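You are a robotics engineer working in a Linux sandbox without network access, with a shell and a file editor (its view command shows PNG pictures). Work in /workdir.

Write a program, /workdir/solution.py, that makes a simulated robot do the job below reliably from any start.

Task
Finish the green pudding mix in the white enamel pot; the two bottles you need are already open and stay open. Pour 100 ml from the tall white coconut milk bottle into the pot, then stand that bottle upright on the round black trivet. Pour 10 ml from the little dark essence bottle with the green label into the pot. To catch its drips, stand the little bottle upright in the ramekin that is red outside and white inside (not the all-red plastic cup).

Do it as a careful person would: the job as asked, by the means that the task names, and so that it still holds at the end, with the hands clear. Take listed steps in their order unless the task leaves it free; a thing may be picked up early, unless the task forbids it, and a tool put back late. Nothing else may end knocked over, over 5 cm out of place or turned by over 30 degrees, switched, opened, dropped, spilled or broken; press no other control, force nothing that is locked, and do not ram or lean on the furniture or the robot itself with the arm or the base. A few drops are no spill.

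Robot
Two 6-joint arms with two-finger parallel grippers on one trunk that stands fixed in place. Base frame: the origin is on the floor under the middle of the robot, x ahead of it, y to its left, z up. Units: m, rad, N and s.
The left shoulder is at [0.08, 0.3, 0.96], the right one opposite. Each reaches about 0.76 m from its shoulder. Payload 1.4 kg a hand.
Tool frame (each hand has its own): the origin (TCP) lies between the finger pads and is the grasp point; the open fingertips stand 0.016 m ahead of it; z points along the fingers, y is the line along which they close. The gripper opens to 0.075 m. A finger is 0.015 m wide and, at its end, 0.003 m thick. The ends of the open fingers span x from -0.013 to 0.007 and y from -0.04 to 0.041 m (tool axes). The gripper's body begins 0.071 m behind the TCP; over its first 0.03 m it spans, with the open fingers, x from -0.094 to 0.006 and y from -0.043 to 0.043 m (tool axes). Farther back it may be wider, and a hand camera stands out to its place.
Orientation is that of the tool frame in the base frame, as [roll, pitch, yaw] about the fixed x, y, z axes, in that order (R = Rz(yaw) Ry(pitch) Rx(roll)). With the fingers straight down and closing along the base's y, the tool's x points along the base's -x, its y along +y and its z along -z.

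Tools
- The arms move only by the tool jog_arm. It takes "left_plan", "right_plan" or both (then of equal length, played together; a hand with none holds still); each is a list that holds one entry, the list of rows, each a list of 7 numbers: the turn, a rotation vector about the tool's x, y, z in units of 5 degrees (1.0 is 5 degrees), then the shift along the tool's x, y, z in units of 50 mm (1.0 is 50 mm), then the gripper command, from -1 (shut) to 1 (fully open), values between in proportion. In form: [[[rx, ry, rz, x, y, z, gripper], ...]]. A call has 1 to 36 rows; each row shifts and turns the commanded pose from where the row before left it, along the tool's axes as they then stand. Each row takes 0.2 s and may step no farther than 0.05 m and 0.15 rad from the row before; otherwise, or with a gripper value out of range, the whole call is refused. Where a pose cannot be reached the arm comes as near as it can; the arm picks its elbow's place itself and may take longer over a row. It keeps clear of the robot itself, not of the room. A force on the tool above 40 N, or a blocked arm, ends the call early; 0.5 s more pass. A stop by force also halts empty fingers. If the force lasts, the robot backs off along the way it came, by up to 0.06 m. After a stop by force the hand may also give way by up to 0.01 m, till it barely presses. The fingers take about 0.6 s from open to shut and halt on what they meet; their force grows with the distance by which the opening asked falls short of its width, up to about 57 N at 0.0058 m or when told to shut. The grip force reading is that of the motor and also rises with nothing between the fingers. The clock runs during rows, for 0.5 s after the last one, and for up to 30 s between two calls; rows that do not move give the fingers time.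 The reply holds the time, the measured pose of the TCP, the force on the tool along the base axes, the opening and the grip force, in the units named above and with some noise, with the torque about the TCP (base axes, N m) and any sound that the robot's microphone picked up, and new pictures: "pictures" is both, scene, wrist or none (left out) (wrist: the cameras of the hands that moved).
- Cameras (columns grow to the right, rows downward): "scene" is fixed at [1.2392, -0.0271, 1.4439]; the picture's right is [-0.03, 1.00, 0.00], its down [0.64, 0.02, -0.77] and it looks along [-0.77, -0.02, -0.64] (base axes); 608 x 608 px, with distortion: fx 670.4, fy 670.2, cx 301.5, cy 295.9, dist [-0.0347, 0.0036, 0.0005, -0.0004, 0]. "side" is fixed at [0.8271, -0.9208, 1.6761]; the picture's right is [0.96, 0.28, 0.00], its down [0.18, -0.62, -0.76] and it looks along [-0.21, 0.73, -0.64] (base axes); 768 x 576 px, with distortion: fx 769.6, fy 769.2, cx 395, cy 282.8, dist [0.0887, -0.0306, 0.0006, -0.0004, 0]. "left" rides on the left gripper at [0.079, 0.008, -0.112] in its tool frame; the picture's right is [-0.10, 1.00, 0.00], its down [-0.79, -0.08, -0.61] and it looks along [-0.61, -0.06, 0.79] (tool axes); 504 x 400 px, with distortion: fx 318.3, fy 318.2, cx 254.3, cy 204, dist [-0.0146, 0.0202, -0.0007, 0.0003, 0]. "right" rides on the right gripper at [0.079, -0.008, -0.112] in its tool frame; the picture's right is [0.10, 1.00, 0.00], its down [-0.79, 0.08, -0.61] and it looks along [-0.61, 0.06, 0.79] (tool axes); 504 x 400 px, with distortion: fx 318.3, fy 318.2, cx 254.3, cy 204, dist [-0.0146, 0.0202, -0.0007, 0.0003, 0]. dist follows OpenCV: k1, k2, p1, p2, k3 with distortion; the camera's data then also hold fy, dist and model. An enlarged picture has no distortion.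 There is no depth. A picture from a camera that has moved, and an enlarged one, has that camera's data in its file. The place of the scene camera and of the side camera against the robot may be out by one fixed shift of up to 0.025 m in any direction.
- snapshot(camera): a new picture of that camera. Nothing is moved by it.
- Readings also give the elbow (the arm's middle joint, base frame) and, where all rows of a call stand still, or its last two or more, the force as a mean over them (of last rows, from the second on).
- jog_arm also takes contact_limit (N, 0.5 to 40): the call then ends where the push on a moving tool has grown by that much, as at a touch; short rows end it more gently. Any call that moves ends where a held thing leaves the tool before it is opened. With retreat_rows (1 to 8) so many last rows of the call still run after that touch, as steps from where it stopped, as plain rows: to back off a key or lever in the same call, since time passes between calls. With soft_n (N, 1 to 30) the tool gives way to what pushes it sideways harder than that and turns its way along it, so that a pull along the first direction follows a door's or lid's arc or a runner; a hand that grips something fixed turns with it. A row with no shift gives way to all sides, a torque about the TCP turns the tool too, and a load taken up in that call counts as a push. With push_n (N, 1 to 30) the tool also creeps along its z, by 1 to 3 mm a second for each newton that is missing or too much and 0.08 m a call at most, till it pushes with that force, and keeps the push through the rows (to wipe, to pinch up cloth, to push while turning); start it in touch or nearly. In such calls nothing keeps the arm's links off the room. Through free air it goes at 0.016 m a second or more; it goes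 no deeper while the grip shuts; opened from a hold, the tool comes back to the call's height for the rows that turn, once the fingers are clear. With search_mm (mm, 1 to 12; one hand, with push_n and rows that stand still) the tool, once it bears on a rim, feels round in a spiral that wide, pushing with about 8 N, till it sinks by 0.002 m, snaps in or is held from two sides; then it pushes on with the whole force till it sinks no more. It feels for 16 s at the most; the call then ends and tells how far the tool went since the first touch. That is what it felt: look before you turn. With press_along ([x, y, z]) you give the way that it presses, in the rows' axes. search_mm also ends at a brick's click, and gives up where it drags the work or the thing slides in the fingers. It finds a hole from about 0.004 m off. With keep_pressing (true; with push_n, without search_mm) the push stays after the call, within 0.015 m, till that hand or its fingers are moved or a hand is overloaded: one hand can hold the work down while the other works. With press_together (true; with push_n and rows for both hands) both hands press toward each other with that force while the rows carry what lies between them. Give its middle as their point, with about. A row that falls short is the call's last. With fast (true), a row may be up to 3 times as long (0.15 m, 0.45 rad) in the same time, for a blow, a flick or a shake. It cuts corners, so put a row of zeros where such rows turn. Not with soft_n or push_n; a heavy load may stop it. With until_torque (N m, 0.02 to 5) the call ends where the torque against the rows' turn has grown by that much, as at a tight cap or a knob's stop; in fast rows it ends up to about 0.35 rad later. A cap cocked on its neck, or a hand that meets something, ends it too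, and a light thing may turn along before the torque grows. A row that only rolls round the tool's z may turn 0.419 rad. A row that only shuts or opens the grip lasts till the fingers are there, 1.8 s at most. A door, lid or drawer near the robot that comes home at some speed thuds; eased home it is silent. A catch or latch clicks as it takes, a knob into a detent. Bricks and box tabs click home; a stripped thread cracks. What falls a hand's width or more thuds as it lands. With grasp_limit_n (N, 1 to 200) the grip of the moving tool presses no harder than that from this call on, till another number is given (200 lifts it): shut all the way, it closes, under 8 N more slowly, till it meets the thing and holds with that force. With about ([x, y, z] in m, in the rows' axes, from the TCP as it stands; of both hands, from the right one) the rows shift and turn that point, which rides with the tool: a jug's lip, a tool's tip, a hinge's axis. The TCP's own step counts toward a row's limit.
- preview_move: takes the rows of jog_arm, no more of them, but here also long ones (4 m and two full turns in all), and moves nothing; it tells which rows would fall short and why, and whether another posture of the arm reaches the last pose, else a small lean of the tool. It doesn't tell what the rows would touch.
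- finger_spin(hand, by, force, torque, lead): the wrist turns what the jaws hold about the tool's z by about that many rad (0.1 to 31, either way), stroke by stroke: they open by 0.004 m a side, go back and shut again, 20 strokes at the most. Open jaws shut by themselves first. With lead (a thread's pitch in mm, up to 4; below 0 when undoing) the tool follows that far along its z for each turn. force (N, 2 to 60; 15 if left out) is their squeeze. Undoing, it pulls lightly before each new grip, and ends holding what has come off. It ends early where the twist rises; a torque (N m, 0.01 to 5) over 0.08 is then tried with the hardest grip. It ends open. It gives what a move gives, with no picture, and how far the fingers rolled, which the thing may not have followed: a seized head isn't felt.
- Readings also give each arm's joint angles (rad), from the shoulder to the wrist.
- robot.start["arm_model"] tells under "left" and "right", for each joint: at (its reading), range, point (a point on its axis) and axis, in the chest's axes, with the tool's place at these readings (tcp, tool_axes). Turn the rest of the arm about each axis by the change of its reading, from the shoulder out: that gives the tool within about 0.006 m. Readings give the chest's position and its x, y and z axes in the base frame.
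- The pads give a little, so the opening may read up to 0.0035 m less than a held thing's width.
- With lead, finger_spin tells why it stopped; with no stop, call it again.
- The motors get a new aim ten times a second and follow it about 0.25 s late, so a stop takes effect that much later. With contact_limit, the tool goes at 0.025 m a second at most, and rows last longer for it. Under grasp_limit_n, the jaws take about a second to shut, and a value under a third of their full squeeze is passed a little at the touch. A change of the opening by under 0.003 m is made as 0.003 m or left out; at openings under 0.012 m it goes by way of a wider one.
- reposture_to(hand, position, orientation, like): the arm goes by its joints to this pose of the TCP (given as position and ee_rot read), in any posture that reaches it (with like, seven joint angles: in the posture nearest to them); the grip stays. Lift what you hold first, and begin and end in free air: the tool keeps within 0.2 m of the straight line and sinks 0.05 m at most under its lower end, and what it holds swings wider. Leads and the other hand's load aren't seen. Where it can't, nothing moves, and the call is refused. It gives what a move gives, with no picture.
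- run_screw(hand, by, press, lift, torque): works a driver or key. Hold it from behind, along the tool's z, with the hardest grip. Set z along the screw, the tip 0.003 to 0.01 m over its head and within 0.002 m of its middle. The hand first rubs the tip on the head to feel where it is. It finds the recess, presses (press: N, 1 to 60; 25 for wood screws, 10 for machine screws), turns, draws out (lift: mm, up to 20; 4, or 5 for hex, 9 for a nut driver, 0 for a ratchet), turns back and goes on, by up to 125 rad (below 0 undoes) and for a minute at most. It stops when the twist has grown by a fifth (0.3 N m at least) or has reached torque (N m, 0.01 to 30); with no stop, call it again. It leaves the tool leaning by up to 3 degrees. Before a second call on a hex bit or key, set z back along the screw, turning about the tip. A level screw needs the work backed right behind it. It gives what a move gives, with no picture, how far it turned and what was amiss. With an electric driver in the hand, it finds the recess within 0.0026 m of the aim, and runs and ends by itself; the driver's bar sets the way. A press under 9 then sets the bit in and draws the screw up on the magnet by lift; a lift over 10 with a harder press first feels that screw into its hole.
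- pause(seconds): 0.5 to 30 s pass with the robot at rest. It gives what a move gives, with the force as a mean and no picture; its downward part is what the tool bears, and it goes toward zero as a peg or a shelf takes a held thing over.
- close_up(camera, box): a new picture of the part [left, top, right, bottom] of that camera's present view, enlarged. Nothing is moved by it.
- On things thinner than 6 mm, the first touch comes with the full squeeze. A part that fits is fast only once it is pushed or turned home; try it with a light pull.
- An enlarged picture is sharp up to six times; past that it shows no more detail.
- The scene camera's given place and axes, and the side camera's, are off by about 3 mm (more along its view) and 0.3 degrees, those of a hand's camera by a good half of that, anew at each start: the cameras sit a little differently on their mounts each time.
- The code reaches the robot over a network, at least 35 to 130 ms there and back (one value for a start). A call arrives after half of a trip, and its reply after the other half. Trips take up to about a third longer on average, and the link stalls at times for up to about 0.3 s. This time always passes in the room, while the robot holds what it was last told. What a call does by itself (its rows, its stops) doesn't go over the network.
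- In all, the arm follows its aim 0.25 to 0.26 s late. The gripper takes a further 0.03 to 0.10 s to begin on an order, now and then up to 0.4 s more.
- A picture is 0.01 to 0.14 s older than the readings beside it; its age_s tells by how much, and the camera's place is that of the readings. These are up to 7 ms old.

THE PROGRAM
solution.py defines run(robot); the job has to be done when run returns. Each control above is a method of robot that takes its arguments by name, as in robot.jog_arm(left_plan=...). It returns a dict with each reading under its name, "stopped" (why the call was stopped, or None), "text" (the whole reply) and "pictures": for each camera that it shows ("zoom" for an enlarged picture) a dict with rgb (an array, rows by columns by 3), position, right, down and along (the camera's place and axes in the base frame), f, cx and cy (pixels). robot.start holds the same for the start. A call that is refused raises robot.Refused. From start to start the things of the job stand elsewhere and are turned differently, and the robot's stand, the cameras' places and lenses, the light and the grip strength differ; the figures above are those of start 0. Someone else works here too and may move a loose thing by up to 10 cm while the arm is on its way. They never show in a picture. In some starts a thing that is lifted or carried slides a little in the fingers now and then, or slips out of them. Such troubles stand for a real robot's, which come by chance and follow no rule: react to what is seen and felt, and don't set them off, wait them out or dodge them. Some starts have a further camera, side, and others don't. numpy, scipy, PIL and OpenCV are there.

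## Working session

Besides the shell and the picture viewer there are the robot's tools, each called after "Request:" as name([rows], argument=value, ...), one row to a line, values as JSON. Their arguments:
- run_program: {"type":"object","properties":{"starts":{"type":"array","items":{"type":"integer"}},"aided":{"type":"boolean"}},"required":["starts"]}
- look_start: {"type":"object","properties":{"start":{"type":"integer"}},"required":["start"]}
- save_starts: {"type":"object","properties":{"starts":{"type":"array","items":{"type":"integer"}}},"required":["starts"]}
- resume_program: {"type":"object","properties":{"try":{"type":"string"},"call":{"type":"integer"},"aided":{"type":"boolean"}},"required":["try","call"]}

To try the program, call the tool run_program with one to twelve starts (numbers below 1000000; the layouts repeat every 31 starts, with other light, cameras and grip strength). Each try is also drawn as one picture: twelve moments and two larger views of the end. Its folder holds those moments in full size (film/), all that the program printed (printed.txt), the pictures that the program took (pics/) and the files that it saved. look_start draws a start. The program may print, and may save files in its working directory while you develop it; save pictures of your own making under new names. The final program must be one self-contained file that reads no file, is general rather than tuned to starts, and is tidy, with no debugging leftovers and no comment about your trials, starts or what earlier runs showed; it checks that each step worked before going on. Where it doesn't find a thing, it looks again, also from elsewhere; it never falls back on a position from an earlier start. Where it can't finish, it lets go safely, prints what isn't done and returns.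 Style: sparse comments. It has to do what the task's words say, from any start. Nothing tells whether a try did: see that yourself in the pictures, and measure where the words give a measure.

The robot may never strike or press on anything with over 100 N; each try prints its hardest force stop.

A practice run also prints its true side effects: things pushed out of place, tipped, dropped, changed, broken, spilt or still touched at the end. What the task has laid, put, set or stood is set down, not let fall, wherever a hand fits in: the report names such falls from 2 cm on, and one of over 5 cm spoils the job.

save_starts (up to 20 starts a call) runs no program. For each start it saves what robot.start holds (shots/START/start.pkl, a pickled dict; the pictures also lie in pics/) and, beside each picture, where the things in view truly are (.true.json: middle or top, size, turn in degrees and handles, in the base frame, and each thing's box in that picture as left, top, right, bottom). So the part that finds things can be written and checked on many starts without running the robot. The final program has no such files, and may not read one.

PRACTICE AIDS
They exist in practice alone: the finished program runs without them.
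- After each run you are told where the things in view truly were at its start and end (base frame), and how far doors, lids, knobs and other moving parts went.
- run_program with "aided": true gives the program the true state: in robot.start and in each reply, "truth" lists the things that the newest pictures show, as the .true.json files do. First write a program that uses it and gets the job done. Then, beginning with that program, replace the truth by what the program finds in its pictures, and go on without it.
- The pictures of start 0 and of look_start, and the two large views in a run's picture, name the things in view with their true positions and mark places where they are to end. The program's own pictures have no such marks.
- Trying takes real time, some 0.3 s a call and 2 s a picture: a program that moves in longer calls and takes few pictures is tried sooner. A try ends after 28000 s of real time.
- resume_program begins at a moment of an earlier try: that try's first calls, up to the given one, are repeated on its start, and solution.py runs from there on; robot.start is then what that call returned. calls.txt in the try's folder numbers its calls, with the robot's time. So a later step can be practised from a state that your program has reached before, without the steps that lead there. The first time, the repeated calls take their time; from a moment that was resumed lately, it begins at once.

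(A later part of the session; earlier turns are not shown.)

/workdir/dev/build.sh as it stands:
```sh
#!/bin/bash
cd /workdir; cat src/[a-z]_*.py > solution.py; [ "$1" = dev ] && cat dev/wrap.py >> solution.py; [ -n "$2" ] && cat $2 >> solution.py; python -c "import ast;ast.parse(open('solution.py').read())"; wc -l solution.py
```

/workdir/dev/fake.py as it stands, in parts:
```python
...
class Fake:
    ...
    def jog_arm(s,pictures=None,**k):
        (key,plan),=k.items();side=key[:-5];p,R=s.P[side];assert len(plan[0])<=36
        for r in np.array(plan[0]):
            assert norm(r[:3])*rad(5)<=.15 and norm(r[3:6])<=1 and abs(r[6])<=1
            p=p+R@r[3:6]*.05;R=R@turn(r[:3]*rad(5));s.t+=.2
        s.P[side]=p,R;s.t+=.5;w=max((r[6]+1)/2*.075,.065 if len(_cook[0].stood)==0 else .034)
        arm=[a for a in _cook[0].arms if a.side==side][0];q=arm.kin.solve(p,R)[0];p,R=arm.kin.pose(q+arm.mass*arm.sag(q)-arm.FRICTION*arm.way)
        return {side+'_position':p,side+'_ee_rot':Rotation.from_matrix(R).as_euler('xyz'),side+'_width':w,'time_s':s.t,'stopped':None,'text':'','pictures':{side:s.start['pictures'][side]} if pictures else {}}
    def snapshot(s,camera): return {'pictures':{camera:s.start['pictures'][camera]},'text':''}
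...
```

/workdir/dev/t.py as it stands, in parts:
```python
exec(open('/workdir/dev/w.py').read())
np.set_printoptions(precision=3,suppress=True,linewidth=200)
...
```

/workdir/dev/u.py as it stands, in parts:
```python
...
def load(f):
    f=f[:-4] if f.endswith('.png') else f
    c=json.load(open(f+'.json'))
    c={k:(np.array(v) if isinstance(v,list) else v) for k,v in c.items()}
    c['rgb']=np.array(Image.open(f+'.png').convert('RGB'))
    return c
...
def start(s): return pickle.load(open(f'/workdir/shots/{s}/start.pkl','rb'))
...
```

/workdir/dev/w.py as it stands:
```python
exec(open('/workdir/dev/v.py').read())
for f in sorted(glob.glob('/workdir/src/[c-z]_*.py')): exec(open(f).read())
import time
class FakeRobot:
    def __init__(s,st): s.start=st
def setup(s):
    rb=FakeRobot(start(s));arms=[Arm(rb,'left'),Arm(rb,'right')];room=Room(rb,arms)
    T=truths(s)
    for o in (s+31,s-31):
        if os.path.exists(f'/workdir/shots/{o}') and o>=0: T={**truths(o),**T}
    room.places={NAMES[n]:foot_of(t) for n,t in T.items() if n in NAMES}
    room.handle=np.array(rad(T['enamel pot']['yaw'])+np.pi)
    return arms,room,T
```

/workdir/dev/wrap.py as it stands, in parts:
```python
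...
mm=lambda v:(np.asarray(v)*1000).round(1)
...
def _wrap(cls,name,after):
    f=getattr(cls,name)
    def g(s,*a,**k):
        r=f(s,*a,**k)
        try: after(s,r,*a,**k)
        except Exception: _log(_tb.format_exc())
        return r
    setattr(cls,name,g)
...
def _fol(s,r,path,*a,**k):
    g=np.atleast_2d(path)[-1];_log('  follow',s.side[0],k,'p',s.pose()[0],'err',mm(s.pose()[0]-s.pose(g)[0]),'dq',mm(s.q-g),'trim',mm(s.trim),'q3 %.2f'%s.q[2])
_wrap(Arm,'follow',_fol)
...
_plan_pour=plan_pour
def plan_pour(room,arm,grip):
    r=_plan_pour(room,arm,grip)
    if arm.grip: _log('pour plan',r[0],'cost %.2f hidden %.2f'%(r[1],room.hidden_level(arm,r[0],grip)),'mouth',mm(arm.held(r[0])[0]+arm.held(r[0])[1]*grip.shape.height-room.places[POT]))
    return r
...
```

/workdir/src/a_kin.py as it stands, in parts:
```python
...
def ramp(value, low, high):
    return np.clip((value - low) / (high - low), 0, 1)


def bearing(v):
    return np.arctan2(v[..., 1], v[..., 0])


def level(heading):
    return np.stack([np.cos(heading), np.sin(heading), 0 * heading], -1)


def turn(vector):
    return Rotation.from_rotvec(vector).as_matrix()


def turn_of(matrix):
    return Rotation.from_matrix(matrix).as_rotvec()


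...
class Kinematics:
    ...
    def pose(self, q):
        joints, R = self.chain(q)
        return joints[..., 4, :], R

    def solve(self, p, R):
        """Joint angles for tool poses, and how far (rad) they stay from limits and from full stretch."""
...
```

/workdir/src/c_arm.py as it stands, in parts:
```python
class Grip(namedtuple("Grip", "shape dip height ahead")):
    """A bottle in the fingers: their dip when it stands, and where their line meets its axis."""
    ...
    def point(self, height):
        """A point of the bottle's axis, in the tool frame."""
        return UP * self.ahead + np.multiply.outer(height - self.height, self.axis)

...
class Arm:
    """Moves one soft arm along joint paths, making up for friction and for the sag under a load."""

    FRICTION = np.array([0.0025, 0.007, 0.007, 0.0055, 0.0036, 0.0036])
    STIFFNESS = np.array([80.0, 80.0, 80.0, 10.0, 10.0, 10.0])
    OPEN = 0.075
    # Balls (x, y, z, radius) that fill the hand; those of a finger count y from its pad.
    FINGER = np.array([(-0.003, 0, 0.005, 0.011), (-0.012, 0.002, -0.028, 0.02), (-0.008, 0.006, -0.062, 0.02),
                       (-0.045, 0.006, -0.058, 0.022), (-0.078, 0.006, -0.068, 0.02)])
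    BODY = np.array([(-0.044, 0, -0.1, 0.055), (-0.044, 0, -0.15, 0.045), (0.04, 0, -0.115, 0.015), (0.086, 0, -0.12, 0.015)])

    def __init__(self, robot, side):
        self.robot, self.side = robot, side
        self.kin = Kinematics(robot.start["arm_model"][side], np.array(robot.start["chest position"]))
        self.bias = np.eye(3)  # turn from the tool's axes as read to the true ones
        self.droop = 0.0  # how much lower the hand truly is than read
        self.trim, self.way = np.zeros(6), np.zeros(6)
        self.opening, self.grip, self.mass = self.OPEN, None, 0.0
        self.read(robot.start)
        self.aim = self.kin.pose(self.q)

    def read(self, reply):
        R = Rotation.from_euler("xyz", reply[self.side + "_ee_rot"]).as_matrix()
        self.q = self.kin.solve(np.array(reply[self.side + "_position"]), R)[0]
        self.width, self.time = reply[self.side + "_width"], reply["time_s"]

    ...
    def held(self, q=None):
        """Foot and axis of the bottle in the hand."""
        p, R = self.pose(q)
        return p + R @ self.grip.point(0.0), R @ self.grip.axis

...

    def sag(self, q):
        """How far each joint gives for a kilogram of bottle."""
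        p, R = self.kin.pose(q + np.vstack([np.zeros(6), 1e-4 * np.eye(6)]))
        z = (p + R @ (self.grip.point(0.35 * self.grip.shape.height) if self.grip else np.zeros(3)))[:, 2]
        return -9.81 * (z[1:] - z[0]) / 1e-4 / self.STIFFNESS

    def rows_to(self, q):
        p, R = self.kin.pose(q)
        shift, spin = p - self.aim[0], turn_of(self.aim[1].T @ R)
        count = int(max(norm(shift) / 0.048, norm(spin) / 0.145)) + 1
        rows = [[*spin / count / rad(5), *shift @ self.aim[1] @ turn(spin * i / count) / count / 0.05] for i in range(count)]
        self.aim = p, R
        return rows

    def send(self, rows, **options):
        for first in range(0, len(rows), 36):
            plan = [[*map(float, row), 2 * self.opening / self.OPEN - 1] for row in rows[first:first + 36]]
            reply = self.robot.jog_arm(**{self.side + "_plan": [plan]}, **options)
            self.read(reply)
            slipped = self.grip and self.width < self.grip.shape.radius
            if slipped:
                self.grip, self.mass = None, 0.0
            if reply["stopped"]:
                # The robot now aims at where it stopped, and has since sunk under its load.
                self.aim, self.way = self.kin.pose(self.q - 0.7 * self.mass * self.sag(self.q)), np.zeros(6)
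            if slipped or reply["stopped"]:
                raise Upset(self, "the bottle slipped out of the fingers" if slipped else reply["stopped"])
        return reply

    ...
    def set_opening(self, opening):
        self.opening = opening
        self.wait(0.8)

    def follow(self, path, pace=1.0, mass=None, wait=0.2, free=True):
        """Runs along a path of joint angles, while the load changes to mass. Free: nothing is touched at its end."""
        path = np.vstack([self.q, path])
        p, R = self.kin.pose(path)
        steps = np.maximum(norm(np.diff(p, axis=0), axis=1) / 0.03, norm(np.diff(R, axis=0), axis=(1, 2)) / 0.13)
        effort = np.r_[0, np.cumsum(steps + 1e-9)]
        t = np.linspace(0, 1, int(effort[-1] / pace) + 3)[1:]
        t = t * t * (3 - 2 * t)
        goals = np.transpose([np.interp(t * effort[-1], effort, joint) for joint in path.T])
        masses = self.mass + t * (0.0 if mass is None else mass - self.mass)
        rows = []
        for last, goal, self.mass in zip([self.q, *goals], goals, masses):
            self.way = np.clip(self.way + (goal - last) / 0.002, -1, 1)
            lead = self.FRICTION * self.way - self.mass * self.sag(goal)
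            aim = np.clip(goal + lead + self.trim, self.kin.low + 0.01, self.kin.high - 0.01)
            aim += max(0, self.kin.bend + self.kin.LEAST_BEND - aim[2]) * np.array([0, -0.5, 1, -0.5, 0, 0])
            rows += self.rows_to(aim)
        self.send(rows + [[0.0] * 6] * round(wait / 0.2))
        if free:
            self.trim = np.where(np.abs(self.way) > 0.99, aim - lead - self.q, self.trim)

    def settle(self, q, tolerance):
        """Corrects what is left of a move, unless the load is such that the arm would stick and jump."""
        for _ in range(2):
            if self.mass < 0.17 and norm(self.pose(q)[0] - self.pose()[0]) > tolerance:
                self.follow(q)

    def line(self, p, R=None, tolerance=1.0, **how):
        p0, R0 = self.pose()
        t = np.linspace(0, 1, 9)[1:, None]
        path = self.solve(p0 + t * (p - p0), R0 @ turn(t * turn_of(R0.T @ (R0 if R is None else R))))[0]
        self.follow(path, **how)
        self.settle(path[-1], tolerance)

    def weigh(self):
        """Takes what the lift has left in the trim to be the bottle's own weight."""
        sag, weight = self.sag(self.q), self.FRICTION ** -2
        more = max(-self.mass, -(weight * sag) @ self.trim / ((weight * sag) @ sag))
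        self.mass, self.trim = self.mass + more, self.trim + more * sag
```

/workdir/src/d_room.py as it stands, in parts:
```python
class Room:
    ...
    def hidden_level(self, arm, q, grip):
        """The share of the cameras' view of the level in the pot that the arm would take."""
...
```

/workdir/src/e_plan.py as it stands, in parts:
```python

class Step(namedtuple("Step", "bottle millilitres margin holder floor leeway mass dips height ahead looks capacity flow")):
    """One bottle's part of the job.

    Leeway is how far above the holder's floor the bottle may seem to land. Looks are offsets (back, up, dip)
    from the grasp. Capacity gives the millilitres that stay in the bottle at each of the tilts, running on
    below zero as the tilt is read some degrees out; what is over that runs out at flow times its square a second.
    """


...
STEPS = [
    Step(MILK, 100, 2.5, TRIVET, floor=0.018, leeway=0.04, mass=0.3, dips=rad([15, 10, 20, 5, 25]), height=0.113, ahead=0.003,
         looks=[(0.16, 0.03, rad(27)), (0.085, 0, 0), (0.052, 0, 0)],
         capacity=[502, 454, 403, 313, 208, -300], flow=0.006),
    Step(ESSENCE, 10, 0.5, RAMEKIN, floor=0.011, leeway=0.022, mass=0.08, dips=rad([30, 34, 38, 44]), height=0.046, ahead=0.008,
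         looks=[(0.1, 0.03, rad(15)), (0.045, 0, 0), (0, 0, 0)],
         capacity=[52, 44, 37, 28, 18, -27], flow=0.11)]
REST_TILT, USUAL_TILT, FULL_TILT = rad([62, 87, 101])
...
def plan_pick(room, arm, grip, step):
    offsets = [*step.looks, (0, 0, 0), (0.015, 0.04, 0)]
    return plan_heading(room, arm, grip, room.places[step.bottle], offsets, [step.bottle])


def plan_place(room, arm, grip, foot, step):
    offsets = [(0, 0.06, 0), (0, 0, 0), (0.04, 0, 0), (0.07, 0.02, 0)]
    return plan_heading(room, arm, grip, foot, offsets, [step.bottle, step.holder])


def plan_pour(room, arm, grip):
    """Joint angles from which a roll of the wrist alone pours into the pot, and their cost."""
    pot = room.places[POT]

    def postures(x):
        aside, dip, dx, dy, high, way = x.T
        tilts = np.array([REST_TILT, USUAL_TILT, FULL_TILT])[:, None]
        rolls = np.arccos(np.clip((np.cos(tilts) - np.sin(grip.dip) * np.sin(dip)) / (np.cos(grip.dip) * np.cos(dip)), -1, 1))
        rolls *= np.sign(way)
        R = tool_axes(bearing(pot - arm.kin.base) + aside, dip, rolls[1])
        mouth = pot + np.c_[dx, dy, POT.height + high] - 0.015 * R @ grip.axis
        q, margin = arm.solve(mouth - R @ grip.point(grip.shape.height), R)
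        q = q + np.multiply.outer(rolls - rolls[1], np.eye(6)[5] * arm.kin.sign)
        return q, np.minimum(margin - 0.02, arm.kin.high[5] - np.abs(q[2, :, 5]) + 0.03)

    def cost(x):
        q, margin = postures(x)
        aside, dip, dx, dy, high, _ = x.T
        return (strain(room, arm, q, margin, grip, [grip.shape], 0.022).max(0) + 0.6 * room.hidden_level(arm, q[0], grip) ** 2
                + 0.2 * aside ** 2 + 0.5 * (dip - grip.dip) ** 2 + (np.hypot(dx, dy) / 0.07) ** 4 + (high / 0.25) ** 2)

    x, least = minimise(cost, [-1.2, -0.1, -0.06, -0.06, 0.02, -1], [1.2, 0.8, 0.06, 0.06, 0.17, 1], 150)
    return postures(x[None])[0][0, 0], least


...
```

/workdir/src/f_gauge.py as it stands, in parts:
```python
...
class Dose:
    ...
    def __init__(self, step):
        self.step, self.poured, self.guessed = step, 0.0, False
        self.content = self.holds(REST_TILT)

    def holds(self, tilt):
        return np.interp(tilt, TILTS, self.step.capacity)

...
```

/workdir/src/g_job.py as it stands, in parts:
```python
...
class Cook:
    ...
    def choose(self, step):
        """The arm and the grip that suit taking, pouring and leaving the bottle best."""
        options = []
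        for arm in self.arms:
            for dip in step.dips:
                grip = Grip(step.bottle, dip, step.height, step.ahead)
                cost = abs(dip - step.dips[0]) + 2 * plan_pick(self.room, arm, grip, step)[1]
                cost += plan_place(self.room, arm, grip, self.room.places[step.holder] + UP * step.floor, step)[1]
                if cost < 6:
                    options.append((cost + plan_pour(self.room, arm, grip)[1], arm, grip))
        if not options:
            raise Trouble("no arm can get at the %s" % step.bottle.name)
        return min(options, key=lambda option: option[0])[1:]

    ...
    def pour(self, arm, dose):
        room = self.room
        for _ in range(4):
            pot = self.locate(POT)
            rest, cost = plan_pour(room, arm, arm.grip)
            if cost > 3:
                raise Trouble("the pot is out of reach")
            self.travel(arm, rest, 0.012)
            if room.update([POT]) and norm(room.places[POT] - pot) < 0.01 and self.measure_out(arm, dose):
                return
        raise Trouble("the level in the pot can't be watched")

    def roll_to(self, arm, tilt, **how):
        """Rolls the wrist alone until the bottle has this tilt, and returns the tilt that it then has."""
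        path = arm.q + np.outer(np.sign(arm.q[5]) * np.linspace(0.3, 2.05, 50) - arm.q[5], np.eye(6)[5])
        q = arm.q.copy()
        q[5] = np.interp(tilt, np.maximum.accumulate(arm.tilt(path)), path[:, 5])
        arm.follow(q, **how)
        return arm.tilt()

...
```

```bash
cd /workdir && cat > dev/t2.py <<'EOF'
exec(open('/workdir/dev/w.py').read())
import re
for s in (1,4,7,10,12,14,22,23):
    L=open(f'runs/014_start{s}/log.txt').read()
    arms,room,T=setup(s)
    side=re.findall(r'choose (\w+)',L)[0];arm=arms[side=='right']
    m=float(re.findall(r'weigh (\S+)',L)[0])
    q=np.array(re.findall(r'pour plan \[(.*?)\]',L)[0].split(),float)
    arm.grip=Grip(MILK,rad(15),.113,.003)
    sg=arm.sag(q)
    print(s,side,m,q.round(2),'lag',((arm.kin.pose(q-m*sg)[0]-arm.kin.pose(q)[0])*1000).round(),'sag',(m*sg*1000).round(), 'blocked',L.count('blocked'))
    for l in [l for l in L.split('\n') if 'follow' in l and 'pace\': 0.7, \'wait' in l][:3]: print('    ',l[l.index(' p ['):])
EOF
python dev/t2.py
```

```text
1 right 0.303 [ 0.68  1.23  0.68 -0.15  1.22  0.99] lag [ 2.  3. 40.] sag [ -0.  26.  17.  61.   7. -22.] blocked 0
      p [0.564 0.234 0.976] err [-0.4  0.  -1.8] dq [ 0.8 -0.4  1.4  6.1  2.3 -2.1] trim [-0.6  8.8  4.  -1.7  2.3  5.9] q3 0.68
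      p [0.563 0.236 0.978] err [-0.3  0.7 -0.5] dq [ 0.7  4.8 -8.7  5.4 -1.3  1.4] trim [-1.4  4.  12.6 -7.1  3.6  4.5] q3 0.67
      p [0.563 0.237 0.979] err [ 0.  -0.1 -2.1] dq [-0.1  0.6  7.7 -8.8  0.4  2. ] trim [-1.3  3.4  4.9  1.7  3.2  2.6] q3 0.69
4 right 0.305 [ 0.61  1.34  0.6  -0.3   1.27  1.08] lag [ 1.  2. 44.] sag [  0.  27.  18.  66.   3. -23.] blocked 0
      p [0.618 0.203 0.947] err [-0.7 -0.4 -7.3] dq [ 1.3 -0.9 19.3 -5.3  6.  -1.4] trim [ 0.  -7.9  3.6 -3.9 -9.2  2.3] q3 0.62
      p [0.616 0.205 0.948] err [-0.3  0.4  1.4] dq [ 0.3 -0.7 -2.7  1.6 -1.9 -0.5] trim [-0.3 -7.3  6.3 -5.5 -7.2  2.8] q3 0.63
      p [0.615 0.206 0.951] err [-0.4  0.5  1. ] dq [ 0.3  0.5 -4.5  3.9 -2.5  2.7] trim [-0.6 -7.8 10.8 -9.5 -4.7  0.1] q3 0.63
7 right 0.302 [ 0.43  0.86  1.4  -0.42  1.38  1.12] lag [ 5.  4. 38.] sag [ -0.  24.  17.  65.   8. -23.] blocked 0
      p [0.635 0.046 0.963] err [0.3 0.4 0.6] dq [ 1.   0.2 -2.2  1.2  2.8  1.4] trim [-0.8  4.4 -3.   2.2  3.8  5.3] q3 1.40
      p [0.637 0.046 0.966] err [ 1.  -0.7 -0.3] dq [-0.9  1.8 -2.2 -0.5  2.6 -4.6] trim [ 0.1  2.6 -0.8  2.7  3.8  9.9] q3 1.39
      p [0.638 0.047 0.97 ] err [0.6 0.2 0.5] dq [ 0.6  1.1 -1.7 -1.7  2.9  4.3] trim [-0.5  1.4  0.9  4.4  3.8  5.6] q3 1.39
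10 right 0.323 [ 0.55  1.35  0.64 -0.44  1.1   1.1 ] lag [ 0.  1. 42.] sag [ -0.  28.  18.  64.  -0. -24.] blocked 0
      p [0.622 0.179 0.974] err [-0.4  0.7 -0.1] dq [ 1.   3.1 -4.1 -0.1 -0.7  5. ] trim [  0.8   5.1  16.6 -12.4   2.8   0.4] q3 0.63
      p [0.62  0.18  0.977] err [-0.5  0.3 -0.2] dq [ 0.5  1.   2.9 -9.2 -1.1 -1.7] trim [ 0.3  4.  13.7 -3.2  3.9  2.1] q3 0.63
      p [0.619 0.181 0.976] err [-0.5  0.4 -3.1] dq [ 0.5  5.   0.3 -1.3 -2.   5.8] trim [-0.2 -0.9 13.4 -1.9  5.9 -3.7] q3 0.62
12 right 0.309 [ 0.76  1.28  0.66 -0.22  1.78  1.07] lag [ 2.  3. 51.] sag [ -0.  29.  19.  78.   2. -22.] blocked 3
      p [0.613 0.229 0.981] err [-0.3  0.4 -1.5] dq [ 0.6  2.   0.5 -0.8  0.2  1.4] trim [-0.1  5.3 13.8 -1.1 -2.4  2.8] q3 0.64
      p [0.611 0.231 0.976] err [-0.6  0.  -4.5] dq [  0.8   0.2  15.5 -13.    1.1   3.1] trim [-0.9  5.1 -1.6 12.  -3.5 -0.3] q3 0.66
      p [0.614 0.229 0.983] err [ 0.9 -0.2 -0.6] dq [ -0.6   6.1 -10.7   5.6   2.   -0.9] trim [ -0.9   2.  -14.   26.1  -4.1   2.6] q3 0.63
14 right 0.285 [ 0.68  1.35  0.64 -0.44  1.54  1.08] lag [-0.  0. 46.] sag [ -0.  27.  18.  71.  -1. -21.] blocked 3
      p [0.622 0.222 0.987] err [-0.8  0.4  1.8] dq [ 0.8 -5.2  4.1 -0.6 -1.4 -3.9] trim [-1.1  8.5 -4.4 12.  -0.7  9.2] q3 0.62
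      p [0.621 0.224 0.977] err [ -0.4   0.5 -12.8] dq [-0.1 15.6  4.7 -3.3 -4.2  8.1] trim [-1.  -7.2 -9.1 15.3 -0.7  1.1] q3 0.61
      p [0.623 0.222 0.99 ] err [ 0.8 -0.1 -1.9] dq [-0.5  5.9 -8.4  6.5  1.7 -0.5] trim [ -1.    1.7 -14.2  23.   -4.9  -0.7] q3 0.60
22 right 0.333 [ 0.52  1.31  0.63 -0.2   2.01 -1.05] lag [ 3.  0. 43.] sag [-0. 29. 18. 64. -8. 25.] blocked 0
      p [ 0.746 -0.037  0.966] err [ 0.7 -0.5 -0.5] dq [ -0.3   8.7 -11.5  -1.    4.5  -2.8] trim [-1.9  4.6 10.   1.2 -0.9 -0.1] q3 0.63
      p [ 0.746 -0.038  0.965] err [ 0.1 -0.6 -3.6] dq [-0.6  5.2 -2.7  5.6  1.4  3. ] trim [-1.9 -0.5 12.7 -4.3 -0.9 -3.1] q3 0.62
      p [ 0.747 -0.04   0.969] err [-0.3 -0.9 -0.5] dq [ -0.7  -5.7  16.  -12.2   0.2  -5.9] trim [-1.9  5.1 -3.2  7.9 -0.9  2.8] q3 0.61
23 right 0.299 [ 0.64  1.26  0.76 -0.38  1.47  1.04] lag [ 2.  2. 46.] sag [ -0.  27.  18.  71.   2. -22.] blocked 0
      p [0.626 0.199 0.977] err [-0.3  0.5  2.3] dq [  1.   -0.9   3.8 -13.9   1.5   6.3] trim [-1.1  4.5 15.7  5.5  3.4  0.6] q3 0.75
      p [0.625 0.2   0.98 ] err [-0.6  0.7 -0.1] dq [ 0.7  1.5 -2.6  1.7 -2.2  4.7] trim [-1.8  3.  18.3  3.7  5.6 -4.1] q3 0.75
      p [0.625 0.201 0.981] err [ 0.1  0.2 -0.6] dq [ 0.6  1.1 -2.3  3.6  2.2 -2.4] trim [-2.4  1.9 20.7  0.2  3.4 -1.7] q3 0.74
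```

```bash
cd /workdir && cat > dev/x_block.py <<'EOF'

def run(robot):
    import pickle
    np.set_printoptions(precision=3, suppress=True, linewidth=200)
    st=pickle.load(open('/workdir/shots/12/start.pkl','rb')) if False else None
    class R0: start={**robot.start,'arm_model':MODEL,'chest position':[0,0,0.9599]}; jog_arm=robot.jog_arm
    arm=Arm(R0,'right');arm.grip=Grip(MILK,rad(15),.113,.003);arm.opening=0.0
    c=arm.q-0.309*arm.sag(arm.q)+np.array([-0.9,5.1,-1.6,12,-3.5,-0.3])/1000
    arm.aim=arm.kin.pose(c)
    def go(tag,rows):
        r=robot.jog_arm(right_plan=[[list(map(float,x))+[-1.0] for x in rows+[[0]*6]*2]]);arm.read(r)
        p,R=arm.kin.pose(arm.q)
        print(tag,p,'lag',((arm.aim[0]-p)*1000).round(),'%.3f'%norm(turn_of(R.T@arm.aim[1])),((arm.kin.solve(*arm.aim)[0]-arm.q)*1000).round(),(r['stopped'] or '')[:50])
        return r['stopped']
    def to(tag,d,n):
        nonlocal c
        rows=[]
        for i in range(n):
            c=c+np.array(d)/n;rows+=arm.rows_to(c)
        return go(tag,rows)
    def roll(tag,d):
        nonlocal c
        arm.aim=arm.aim[0],arm.aim[1]@turn(UP*rad(d));c=arm.kin.solve(*arm.aim)[0]
        return go(tag,[[0,0,d/15,0,0,0]]*3)
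    for f in [lambda:to('back',[0,0,0,0,0,-0.3],4),lambda:to('swing',[-0.5,0,0,0,0,0],14),lambda:to('down',[0,0.03,0.03,0.03,0,0],5),lambda:to('swing up',[-0.25,-0.03,-0.03,-0.05,0,0],10),
              lambda:roll('roll',10),lambda:roll('roll',-10),lambda:roll('roll',10),lambda:roll('roll',-10),
              lambda:to('q6',[0,0,0,0,0,0.15],3),lambda:to('q6',[0,0,0,0,0,-0.15],3),
              lambda:to('swing up',[0.1,0,0,-0.03,0,0],5),lambda:to('swing up',[-0.05,0,0,-0.03,0,0],5),lambda:to('swing up',[0.02,0,0,-0.02,0,0],5),
              lambda:to('up',[0,0,0,-0.01,0,0],2),lambda:to('up',[0,0,0,-0.01,0,0],2),lambda:to('up',[0,-0.01,0,0,0,0],2)]:
        if f(): break
EOF
cat > dev/model.py <<'EOF'
import pickle,sys
st=pickle.load(open(f'/workdir/shots/{sys.argv[1]}/start.pkl','rb'))
import numpy as np
def plain(x):
    if isinstance(x,dict): return {k:plain(v) for k,v in x.items()}
    if isinstance(x,(list,tuple,np.ndarray)): return [plain(v) for v in x]
    return x.item() if hasattr(x,'item') else x
print('MODEL=',plain(st['arm_model']));print('CHEST=',plain(st['chest position']))
EOF
python dev/model.py 12 > /tmp/model.py; tail -1 /tmp/model.py; cat src/[a-z]_*.py /tmp/model.py dev/x_block.py | sed "s/\[0,0,0.9599\]/CHEST/" > solution.py; python -c "import ast;ast.parse(open('solution.py').read())"
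```

```text
CHEST= [0.0001, -0.0001, 0.96]
```

Request:
resume_program(try="014_start12", call=49)

```text
start 12: the program ran to its end; ended at 55 s after 1 calls; force stops 0; side effects: coconut milk tipped; coconut milk is still touched; coconut milk does not stay where it was left; picture: runs/016_start12/film.png
truly, at the start (base frame, m): coconut milk bottle middle [0.721, -0.099, 0.859], turned -45.0 degrees; enamel pot middle [0.636, 0.129, 0.806], turned -53.0 degrees; trivet top [0.528, -0.124, 0.778], turned 122.0 degrees; pandan essence bottle middle [0.375, 0.173, 0.805], turned 83.0 degrees; ramekin middle [0.322, 0.052, 0.783], turned 132.0 degrees; fluted pudding mould middle [0.387, 0.373, 0.795], turned -45.0 degrees; lid middle [0.587, 0.332, 0.767], turned -45.0 degrees; trivet middle [0.528, -0.124, 0.769], turned 122.0 degrees; banana slice middle [0.531, 0.484, 0.768], turned -167.0 degrees; banana slice middle [0.511, 0.512, 0.768], turned -150.0 degrees; banana slice middle [0.565, 0.475, 0.768], turned -178.0 degrees; gas knob middle [0.189, 0.456, 0.807], turned to 0.0 degrees (shut 0.0, open 170.0); cartridge lock middle [0.331, 0.56, 0.798], slid to 0.0 (shut 0.0, open 0.01); cartridge cover middle [0.312, 0.569, 0.842], turned to -0.0 degrees (shut 0.0, open 120.0); banana slice middle [0.544, 0.518, 0.768], turned -141.0 degrees; banana slice middle [0.515, 0.547, 0.768], turned 125.0 degrees
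truly, at the end (base frame, m): coconut milk bottle middle [0.619, 0.224, 0.904], turned -34.0 degrees; enamel pot middle [0.636, 0.129, 0.806], turned -53.0 degrees; trivet top [0.528, -0.124, 0.778], turned 122.0 degrees; pandan essence bottle middle [0.375, 0.173, 0.805], turned 83.0 degrees; ramekin middle [0.322, 0.052, 0.783], turned 132.0 degrees; lid middle [0.587, 0.332, 0.767], turned -45.0 degrees; cartridge cover middle [0.312, 0.569, 0.842], turned to -0.0 degrees (shut 0.0, open 120.0); whisk middle [0.788, 0.255, 0.784], turned -47.0 degrees; gas knob middle [0.189, 0.456, 0.807], turned to 0.0 degrees (shut 0.0, open 170.0); cartridge lock middle [0.331, 0.56, 0.798], slid to 0.0 (shut 0.0, open 0.01); agar box flap middle [0.781, 0.442, 0.835], turned to -0.0 degrees (shut 0.0, open 150.0); banana slice middle [0.565, 0.475, 0.768], turned -178.0 degrees; fluted pudding mould middle [0.387, 0.373, 0.795], turned -45.0 degrees; box of agar powder middle [0.783, 0.444, 0.797], turned -45.0 degrees; banana slice middle [0.597, 0.489, 0.768], turned 141.0 degrees; banana slice middle [0.531, 0.484, 0.768], turned -167.0 degrees
truly, parts that move: gas knob turns from 0 (shut) to 170 (open) degrees: 0 at the start, 0 to 0 on the way, 0 at the end; cartridge lock slides from 0 (shut) to 10 (open) mm: 0 at the start, 0 to 0 on the way, 0 at the end; cartridge cover turns from 0 (shut) to 120 (open) degrees: -0 at the start, -0 to -0 on the way, -0 at the end; agar box flap turns from 0 (shut) to 150 (open) degrees: -0 at the start, -0 to -0 on the way, -0 at the end
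back [0.609 0.222 0.934] lag [ 6.  6. 76.] 0.217 [  -2.  -37.  -26. -143.   -7.   35.] stopped in row 6 (right hand): the arm was blocked
```

```bash
cd /workdir && sed -i "s/lambda:to('back',\[0,0,0,0,0,-0.3\],4)/lambda:roll('roll',-16)/" dev/x_block.py && cat src/[a-z]_*.py /tmp/model.py dev/x_block.py | sed "s/\[0,0,0.9599\]/CHEST/" > solution.py; grep -c "roll('roll',-16)" solution.py
```

```text
1
```

Request:
resume_program(try="014_start12", call=49)

```text
start 12: the program ran to its end; ended at 63 s after 4 calls; force stops 0; side effects: coconut milk tipped; coconut milk is still touched; coconut milk does not stay where it was left; picture: runs/017_start12/film.png
truly, at the start (base frame, m): coconut milk bottle middle [0.721, -0.099, 0.859], turned -45.0 degrees; enamel pot middle [0.636, 0.129, 0.806], turned -53.0 degrees; trivet top [0.528, -0.124, 0.778], turned 122.0 degrees; pandan essence bottle middle [0.375, 0.173, 0.805], turned 83.0 degrees; ramekin middle [0.322, 0.052, 0.783], turned 132.0 degrees; fluted pudding mould middle [0.387, 0.373, 0.795], turned -45.0 degrees; lid middle [0.587, 0.332, 0.767], turned -45.0 degrees; trivet middle [0.528, -0.124, 0.769], turned 122.0 degrees; banana slice middle [0.531, 0.484, 0.768], turned -167.0 degrees; banana slice middle [0.511, 0.512, 0.768], turned -150.0 degrees; banana slice middle [0.565, 0.475, 0.768], turned -178.0 degrees; gas knob middle [0.189, 0.456, 0.807], turned to 0.0 degrees (shut 0.0, open 170.0); cartridge lock middle [0.331, 0.56, 0.798], slid to 0.0 (shut 0.0, open 0.01); cartridge cover middle [0.312, 0.569, 0.842], turned to -0.0 degrees (shut 0.0, open 120.0); banana slice middle [0.544, 0.518, 0.768], turned -141.0 degrees; banana slice middle [0.515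, 0.547, 0.768], turned 125.0 degrees
truly, at the end (base frame, m): coconut milk bottle middle [0.831, -0.284, 0.911], turned -76.0 degrees; enamel pot middle [0.636, 0.129, 0.806], turned -53.0 degrees; trivet top [0.528, -0.124, 0.778], turned 122.0 degrees; pandan essence bottle middle [0.375, 0.173, 0.805], turned 83.0 degrees; ramekin middle [0.322, 0.052, 0.783], turned 132.0 degrees; ladle middle [0.878, -0.206, 0.802], turned -56.0 degrees; cartridge cover middle [0.312, 0.569, 0.842], turned to -0.0 degrees (shut 0.0, open 120.0); spoon middle [0.933, -0.127, 0.769], turned -45.0 degrees; gas knob middle [0.189, 0.456, 0.807], turned to 0.0 degrees (shut 0.0, open 170.0); cartridge lock middle [0.331, 0.56, 0.798], slid to 0.0 (shut 0.0, open 0.01); fluted pudding mould middle [0.387, 0.373, 0.795], turned -45.0 degrees; lid middle [0.834, -0.014, 0.768], turned -45.0 degrees; table gas stove middle [0.198, 0.643, 0.816], turned -45.0 degrees; kitchen scale middle [1.114, -0.35, 0.769], turned -45.0 degrees; kitchen scale tare button middle [1.092, -0.45, 0.779], slid to -0.0 (shut 0.0, open 0.002); measuring jug middle [1.037, -0.03, 0.832], turned -35.0 degrees
truly, parts that move: gas knob turns from 0 (shut) to 170 (open) degrees: 0 at the start, 0 to 0 on the way, 0 at the end; cartridge lock slides from 0 (shut) to 10 (open) mm: 0 at the start, 0 to 0 on the way, 0 at the end; cartridge cover turns from 0 (shut) to 120 (open) degrees: -0 at the start, -0 to -0 on the way, -0 at the end; agar box flap turns from 0 (shut) to 150 (open) degrees: -0 at the start, -0 to -0 on the way, -0 at the end; kitchen scale tare button slides from 0 (shut) to 2 (open) mm: -0 at the start, -0 to -0 on the way, -0 at the end
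roll [0.612 0.229 0.978] lag [ 1.  3. 44.] 0.111 [  2. -19. -33. -56.  -1.  14.] 
swing [ 0.796 -0.099  0.977] lag [ 4.  1. 45.] 0.118 [ -3.  -9. -50. -53. -11.  20.] 
down [ 0.793 -0.099  0.939] lag [ 6.  1. 38.] 0.105 [ -3. -12. -30. -57.  -8.  17.] 
swing up [ 0.818 -0.285  0.936] lag [ 9. -2. 91.] 0.242 [  -5.  -39.  -58. -132.   -5.   40.] stopped in row 12 (right hand): the arm was blocke
```

```bash
cd /workdir
python - <<'EOF'
import re
p='/workdir/src/c_arm.py';s=open(p).read()
s=s.replace("""    OPEN = 0.075
""","""    OPEN = 0.075
    HEAVY = 0.17
""")
s=s.replace("""        self.aim = self.kin.pose(self.q)

    def read""","""        self.aim, self.goal = self.kin.pose(self.q), self.q

    def read""")
s=s.replace('''        p, R = self.kin.pose(q + np.vstack([np.zeros(6), 1e-4 * np.eye(6)]))
        z = (p + R @ (self.grip.point(0.35 * self.grip.shape.height) if self.grip else np.zeros(3)))[:, 2]
        return -9.81 * (z[1:] - z[0]) / 1e-4 / self.STIFFNESS
''','''        p, R = self.kin.pose(q[..., None, :] + np.vstack([np.zeros(6), 1e-4 * np.eye(6)]))
        z = (p + R @ (grip.point(0.35 * grip.shape.height) if grip else np.zeros(3)))[..., 2]
        return -9.81 * (z[..., 1:] - z[..., :1]) / 1e-4 / self.STIFFNESS
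''').replace("def sag(self, q):","def sag(self, q, grip):")
s=s.replace("self.aim, self.way = self.kin.pose(self.q - 0.7 * self.mass * self.sag(self.q)), np.zeros(6)",
 "self.aim = self.kin.pose(self.q - 0.8 * self.mass * self.sag(self.q, self.grip))\n                self.goal, self.way = self.q, np.zeros(6)")
old=s[s.index("    def follow("):s.index("    def settle(")]
new='''    def command(self, goal):
        """The joint angles to ask for, and by how much they lead the goal for friction and load."""
        lead = self.FRICTION * self.way - self.mass * self.sag(goal, self.grip)
        aim = np.clip(goal + lead + self.trim, self.kin.low + 0.01, self.kin.high - 0.01)
        return aim + max(0, self.kin.bend + self.kin.LEAST_BEND - aim[2]) * np.array([0, -0.5, 1, -0.5, 0, 0]), lead

    def follow(self, path, pace=1.0, mass=None, wait=0.2, free=True):
        """Runs along a path of joint angles, while the load changes to mass. Free: nothing is touched at its end."""
        path = np.vstack([self.goal, path])
        p, R = self.kin.pose(path)
        steps = np.maximum(norm(np.diff(p, axis=0), axis=1) / 0.03, norm(np.diff(R, axis=0), axis=(1, 2)) / 0.13)
        effort = np.r_[0, np.cumsum(steps + 1e-9)]
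        t = np.linspace(0, 1, int(effort[-1] / pace) + 3)[1:]
        t = t * t * (3 - 2 * t)
        goals = np.transpose([np.interp(t * effort[-1], effort, joint) for joint in path.T])
        masses = self.mass + t * (0.0 if mass is None else mass - self.mass)
        rows = []
        for goal, self.mass in zip(goals, masses):
            self.way, self.goal = np.clip(self.way + (goal - self.goal) / 0.002, -1, 1), goal
            aim, lead = self.command(goal)
            rows += self.rows_to(aim)
        rows += [[0.0] * 6] * round(wait / 0.2)
        sliding = free & (np.abs(self.way) > 0.99)
        if self.mass > self.HEAVY:
            # Ease off till friction helps to bear the load, or the robot takes its sag for a blocked arm.
            self.way[1:4] = 0.98 * np.sign(self.sag(goal, self.grip)[1:4])
            rows += [[0.0] * 6] + self.rows_to(self.command(goal)[0])
        self.send(rows)
        self.trim, self.goal = np.where(sliding, [aim - lead - self.q, self.q], [self.trim, goal])

'''
s=s.replace(old,new)
s=s.replace("if self.mass < 0.17 and","if self.mass < self.HEAVY and")
s=s.replace("sag, weight = self.sag(self.q), self.FRICTION ** -2","sag, weight = self.sag(self.q, self.grip), self.FRICTION ** -2")
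open(p,'w').write(s)
EOF
grep -n "sag(" src/*.py
```

```text
src/c_arm.py:75:    def sag(self, q, grip):
src/c_arm.py:99:                self.aim = self.kin.pose(self.q - 0.8 * self.mass * self.sag(self.q, self.grip))
src/c_arm.py:131:        lead = self.FRICTION * self.way - self.mass * self.sag(goal, self.grip)
src/c_arm.py:154:            self.way[1:4] = 0.98 * np.sign(self.sag(goal, self.grip)[1:4])
src/c_arm.py:174:        sag, weight = self.sag(self.q, self.grip), self.FRICTION ** -2
```

```bash
cd /workdir && python - <<'EOF'
p='/workdir/src/c_arm.py';s=open(p).read()
s=s.replace('''    def rows_to(self, q):''','''    def lag(self, q, grip, mass):
        """How far the TCP hangs under its command."""
        return norm(self.kin.pose(q - mass * self.sag(q, grip))[0] - self.kin.pose(q)[0], axis=-1)

    def rows_to(self, q):''')
s=s.replace("""        self.trim, self.goal = np.where(sliding, [aim - lead - self.q, self.q], [self.trim, goal])
""","""        self.trim = np.where(sliding, np.clip(aim - lead - self.q, -0.03, 0.03), self.trim)
        self.goal = np.where(sliding, aim - lead - self.trim, goal)
""")
open(p,'w').write(s)
p='/workdir/src/e_plan.py';s=open(p).read()
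s=s.replace("def plan_pour(room, arm, grip):","def plan_pour(room, arm, grip, mass):")
s=s.replace("""(np.hypot(dx, dy) / 0.07) ** 4 + (high / 0.25) ** 2)""","""(np.hypot(dx, dy) / 0.07) ** 4 + (high / 0.25) ** 2
                + ramp(arm.lag(q[0], grip, mass), 0.038, 0.054) ** 2)""")
open(p,'w').write(s)
p='/workdir/src/g_job.py';s=open(p).read()
s=s.replace("plan_pour(self.room, arm, grip)[1]","plan_pour(self.room, arm, grip, step.mass)[1]").replace("plan_pour(room, arm, arm.grip)","plan_pour(room, arm, arm.grip, arm.mass)")
s=s.replace("        q = arm.q.copy()\n        q[5] = np.interp","        q = arm.goal.copy()\n        q[5] = np.interp")
open(p,'w').write(s)
p='/workdir/dev/wrap.py';s=open(p).read()
s=s.replace("def plan_pour(room,arm,grip):\n    r=_plan_pour(room,arm,grip)","def plan_pour(room,arm,grip,mass):\n    r=_plan_pour(room,arm,grip,mass)")
s=s.replace("'p',s.pose()[0],'err'","'lag',mm(norm(s.aim[0]-s.kin.pose(s.q)[0])),'p',s.pose()[0],'err'")
open(p,'w').write(s)
EOF
cat > dev/t2.py <<'EOF'
exec(open('/workdir/dev/w.py').read())
np.set_printoptions(precision=2,suppress=True,linewidth=200)
for s in range(31):
    arms,room,T=setup(s)
    if len(room.places)<5: print(s,'missing');continue
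    c=Cook.__new__(Cook);c.arms,c.room=arms,room
    st=STEPS[0];t=time.time();arm,grip=c.choose(st);t=time.time()-t
    out=[]
    for m in (0,0.32):
        q,cost=plan_pour(room,arm,grip,m);out.append('%s c%.2f h%.2f lag %.0f'%(q[2:],cost,room.hidden_level(arm,q,grip),1000*arm.lag(q,grip,.32)))
    h=plan_pick(room,arm,grip,st)[0];ql=arm.solve(*grip.pose(room.places[MILK],h,.02,.085))[0]
    h=plan_place(room,arm,grip,room.places[TRIVET]+UP*.018,st)[0];qp=arm.solve(*grip.pose(room.places[TRIVET],h,0,.08))[0]
    print(s,arm.side[0],np.degrees(grip.dip).round(),*out,'lift %.0f place %.0f'%(1000*arm.lag(ql,grip,.32),1000*arm.lag(qp,grip,.22)),'t%.1f'%t)
EOF
python dev/t2.py
```

```text
0 r 10.0 [ 0.7  -0.24  2.01 -1.03] c0.43 h0.30 lag 40 [ 0.63 -0.22  0.98  1.02] c0.47 h0.00 lag 37 lift 42 place 26 t0.4
1 r 15.0 [ 0.78 -0.29  1.32  1.06] c0.48 h0.18 lag 45 [ 0.74 -0.21  1.04  1.01] c0.43 h0.23 lag 38 lift 43 place 26 t0.3
2 r 15.0 [ 0.64 -0.31  1.39  1.07] c0.59 h0.28 lag 49 [ 0.66 -0.21  1.05  1.02] c0.66 h0.33 lag 39 lift 45 place 24 t0.3
3 r 15.0 [ 0.75 -0.27  1.53  1.1 ] c0.33 h0.04 lag 50 [0.88 0.01 1.02 0.92] c0.39 h0.10 lag 34 lift 41 place 23 t0.4
4 r 5.0 [ 0.62 -0.27  1.19  1.05] c0.59 h0.03 lag 43 [ 0.64 -0.27  1.11  1.04] c0.65 h0.03 lag 40 lift 41 place 26 t0.4
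5 r 15.0 [ 0.69 -0.14  1.43  1.09] c0.38 h0.07 lag 47 [ 0.63 -0.07  1.12  1.01] c0.40 h0.18 lag 40 lift 43 place 24 t0.5
6 r 15.0 [ 0.63 -0.21  1.44  1.08] c0.46 h0.00 lag 49 [ 0.75 -0.18  1.08  1.01] c0.49 h0.00 lag 39 lift 42 place 26 t0.4
7 r 15.0 [ 1.17 -0.22  1.38  1.07] c0.35 h0.17 lag 42 [ 1.14 -0.06  1.34  1.04] c0.36 h0.11 lag 39 lift 34 place 21 t0.7
8 r 15.0 [ 0.73 -0.3   1.64 -1.09] c0.51 h0.43 lag 50 [ 0.7  -0.12  1.11  1.01] c0.61 h0.43 lag 40 lift 42 place 23 t0.4
9 r 15.0 [ 0.66 -0.29  1.67  1.09] c0.46 h0.00 lag 53 [ 0.79 -0.21  0.98  1.  ] c0.47 h0.00 lag 36 lift 41 place 25 t0.4
10 r 5.0 [ 0.62 -0.24  1.14  1.04] c0.64 h0.20 lag 41 [ 0.64 -0.3   1.14  1.05] c0.69 h0.20 lag 41 lift 46 place 28 t0.3
11 r 5.0 [ 0.62 -0.4   1.89 -1.08] c0.82 h0.13 lag 45 [ 0.62 -0.31  2.06 -1.05] c0.89 h0.12 lag 40 lift 43 place 27 t0.3
12 r 20.0 [ 0.63 -0.18  1.69  1.13] c0.39 h0.00 lag 53 [0.82 0.21 0.86 0.8 ] c0.44 h0.04 lag 29 lift 41 place 23 t0.4
13 r 5.0 [ 0.63 -0.36  1.83 -1.07] c0.83 h0.12 lag 46 [ 0.61 -0.54  1.09  1.11] c0.95 h0.01 lag 41 lift 47 place 27 t0.2
14 r 15.0 [ 0.64 -0.3   1.32  1.07] c0.46 h0.00 lag 47 [ 0.68 -0.19  1.07  1.02] c0.49 h0.00 lag 39 lift 42 place 25 t0.4
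15 r 15.0 [ 0.6  -0.39  1.1   1.06] c1.17 h0.00 lag 42 [ 0.61 -0.39  1.09  1.06] c1.19 h0.00 lag 41 lift 45 place 25 t0.3
16 r 15.0 [ 1.05 -0.35  1.56  1.11] c0.32 h0.00 lag 48 [ 1.2  -0.23  1.26  1.03] c0.36 h0.00 lag 39 lift 43 place 25 t0.3
17 l 15.0 [ 1.31 -0.41  1.37 -1.17] c0.32 h0.00 lag 48 [ 1.38 -0.3   1.32  1.05] c0.34 h0.01 lag 39 lift 40 place 30 t0.9
18 r 20.0 [ 0.62 -0.16  1.71  1.14] c0.37 h0.00 lag 52 [ 0.86 -0.05  1.16  1.01] c0.47 h0.00 lag 39 lift 41 place 22 t0.4
19 r 15.0 [ 0.71 -0.1   1.7   1.16] c0.36 h0.18 lag 50 [ 0.85  0.    1.95 -0.99] c0.38 h0.19 lag 38 lift 36 place 21 t0.7
20 l 10.0 [ 1.4  -0.58  1.32 -1.14] c0.32 h0.10 lag 48 [ 1.57 -0.42  1.77 -1.04] c0.34 h0.00 lag 38 lift 45 place 30 t0.6
21 r 15.0 [ 0.73 -0.09  1.71  1.16] c0.32 h0.00 lag 50 [ 1.04 -0.34  1.05  1.  ] c0.37 h0.00 lag 37 lift 42 place 23 t0.4
22 r 15.0 [ 0.63 -0.05  1.9  -1.04] c0.51 h0.26 lag 42 [ 0.71 -0.21  2.1  -1.01] c0.49 h0.25 lag 38 lift 43 place 22 t0.3
23 missing
24 l 15.0 [ 1.53 -0.51  1.41 -1.16] c0.32 h0.11 lag 45 [ 1.67 -0.45  1.73 -1.08] c0.35 h0.15 lag 38 lift 44 place 25 t0.7
25 r 15.0 [ 0.99 -0.37  1.67  1.12] c0.34 h0.16 lag 50 [0.96 0.04 1.28 1.01] c0.38 h0.17 lag 38 lift 41 place 24 t0.5
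26 r 15.0 [ 0.65 -0.31  1.81 -1.07] c0.43 h0.22 lag 47 [ 0.63 -0.14  2.12 -1.  ] c0.48 h0.21 lag 38 lift 43 place 25 t0.3
27 missing
28 l 15.0 [ 1.71 -0.54  1.37 -1.19] c0.31 h0.00 lag 43 [ 1.85 -0.78  1.66 -1.09] c0.33 h0.00 lag 40 lift 44 place 30 t0.7
29 r 15.0 [ 1.47 -0.44  1.82  1.19] c0.34 h0.16 lag 46 [ 1.63 -0.54  1.85 -1.05] c0.39 h0.24 lag 37 lift 32 place 23 t0.9
30 r 15.0 [ 0.69 -0.24  1.49  1.09] c0.33 h0.00 lag 49 [ 0.98 -0.38  1.08  1.02] c0.38 h0.01 lag 38 lift 42 place 24 t0.4
```

```bash
cd /workdir && python - <<'EOF'
p='/workdir/src/e_plan.py';s=open(p).read()
s=s.replace("looks capacity flow","looks fullest capacity flow")
s=s.replace("capacity=[502,","fullest=350, capacity=[502,").replace("capacity=[52,","fullest=34, capacity=[52,")
open(p,'w').write(s)
p='/workdir/src/f_gauge.py';s=open(p).read()
s=s.replace("""        self.step, self.poured, self.guessed = step, 0.0, False
        self.content = self.holds(REST_TILT)
""","""        self.step, self.content, self.poured, self.guessed = step, step.fullest, 0.0, False
""")
open(p,'w').write(s)
EOF
cat > dev/x_hand.py <<'EOF'

_H=[]
def _shot(c,tag):
    import pickle
    for arm in c.arms:
        if arm.grip:
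            rb=arm.robot;pic=rb.snapshot(camera=arm.side)['pictures'][arm.side];n=_S['pic']
            rb.snapshot(camera='scene')
            _H.append(dict(tag=tag,side=arm.side,pic=pic,q=arm.q.copy(),bias=arm.bias.copy(),shape=arm.grip.shape.name,grip=tuple(arm.grip[1:]),width=arm.width,truth=_T.get(arm.grip.shape),t=arm.time,call=_S['n']))
            pickle.dump(_H,open('hand.pkl','wb'))
def _multi(s,r,arm,grip,st):
    if not r: return
    _shot(s,'grasp')
    if st.bottle in _S.setdefault('multi',[]): return
    _S['multi'].append(st.bottle)
    g=arm.grip;foot,_=arm.held();heading=bearing(arm.pose()[1][:,2])
    for back,up,dip in ((0.003,0.004,12),(-0.003,0.001,24),(0,0,0)):
        p,R=g.pose(foot,heading,back,up,rad(dip))
        if arm.solve(p,R)[1]<0.0 and dip: continue
        arm.grip=None;arm.set_opening(arm.OPEN);arm.line(p,R,0.004,pace=0.5);arm.set_opening(0.0)
        p,R=arm.pose();dip=np.arcsin(-R[2,2]);ahead=(foot-p)@level(bearing(R[:,2]))/np.cos(dip)
        arm.grip=Grip(g.shape,dip,p[2]-ahead*np.sin(dip)-foot[2],ahead);_shot(s,'multi')
_wrap(Cook,'grasp',_multi)
_wrap(Cook,'pick',lambda s,r,st:_shot(s,'lifted'))
_wrap(Cook,'hover',lambda s,r,*a:_shot(s,'hover'))
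_wrap(Gauge,'__init__',lambda s,r,room:_shot(_cook[0],'rest'))
_wrap(Gauge,'read',lambda s,r:_shot(_cook[0],'pulse'))
EOF
dev/build.sh dev dev/x_hand.py && python dev/fake.py 1 2>&1 | tail -5; rm -f log.txt windows.pkl hand.pkl
```

```text
1313 solution.py
    arm=[a for a in _cook[0].arms if a.side==side][0];q=arm.kin.solve(p,R)[0];p,R=arm.kin.pose(q+arm.mass*arm.sag(q)-arm.FRICTION*arm.way)
                                                                                                          ~~~~~~~^^^
TypeError: Arm.sag() missing 1 required positional argument: 'grip'

poured [0.0, 0.0] stood 0 t 0.0 pics 4
```

```bash
cd /workdir && sed -i 's/arm.sag(q)/arm.sag(q,arm.grip)/' dev/fake.py && cat dev/fake.py && python dev/fake.py 1 2>&1 | tail -5; grep -c Traceback log.txt; rm -f log.txt windows.pkl hand.pkl
```

```text
# dry run: ideal kinematic robot, start pictures only; checks for python errors
exec(open('/workdir/dev/u.py').read())
os.makedirs('/tmp/fk',exist_ok=True);os.chdir('/tmp/fk')
exec(open('/workdir/solution.py').read())
class Fake:
    class Refused(Exception): pass
    def __init__(s,n):
        s.start=start(n);s.t=0;s.P={k:(np.array(s.start[k+'_position']),Rotation.from_euler('xyz',s.start[k+'_ee_rot']).as_matrix()) for k in('left','right')};s.w={'left':.075,'right':.075}
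    def jog_arm(s,pictures=None,**k):
        (key,plan),=k.items();side=key[:-5];p,R=s.P[side];assert len(plan[0])<=36
        for r in np.array(plan[0]):
            assert norm(r[:3])*rad(5)<=.15 and norm(r[3:6])<=1 and abs(r[6])<=1
            p=p+R@r[3:6]*.05;R=R@turn(r[:3]*rad(5));s.t+=.2
        s.P[side]=p,R;s.t+=.5;w=max((r[6]+1)/2*.075,.065 if len(_cook[0].stood)==0 else .034)
        arm=[a for a in _cook[0].arms if a.side==side][0];q=arm.kin.solve(p,R)[0];p,R=arm.kin.pose(q+arm.mass*arm.sag(q,arm.grip)-arm.FRICTION*arm.way)
        return {side+'_position':p,side+'_ee_rot':Rotation.from_matrix(R).as_euler('xyz'),side+'_width':w,'time_s':s.t,'stopped':None,'text':'','pictures':{side:s.start['pictures'][side]} if pictures else {}}
    def snapshot(s,camera): return {'pictures':{camera:s.start['pictures'][camera]},'text':''}
    def close_up(s,camera,box):
        c=dict(s.start['pictures'][camera]);v=View(c);k=608/(box[2]-box[0]);c.pop('dist');c.pop('fy')
        c.update(rgb=cv2.resize(v.rgb[box[1]:box[3],box[0]:box[2]],(608,608),interpolation=cv2.INTER_CUBIC).clip(0,255),f=c['f']*k,cx=(c['cx']+.5-box[0])*k-.5,cy=(c['cy']+.5-box[1])*k-.5)
        return {'pictures':{'zoom':c},'text':''}
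Sightings.look=lambda s,*a:True
def rd(s):
    _S['a']=_S.get('a',0)+.25;return _S['a']*(100 if not _cook[0].stood else 10),.1
def ini(s,room): _S['a']=0
Gauge.read=rd;Gauge.__init__=ini
for n in map(int,sys.argv[1:]):
    _cook.clear();print(n,end=' ');run(Fake(n))
1 Stopped: the milk bottle does not go down at the trivet
Not done: the milk bottle is not seen standing at the trivet
Not done: about 0 ml were poured from the essence bottle, for 10
Not done: the essence bottle is not seen standing at the ramekin
poured [100.0, 0.0] stood 0 t 184.59999999999863 pics 81grep: log.txt: No such file or directory
```

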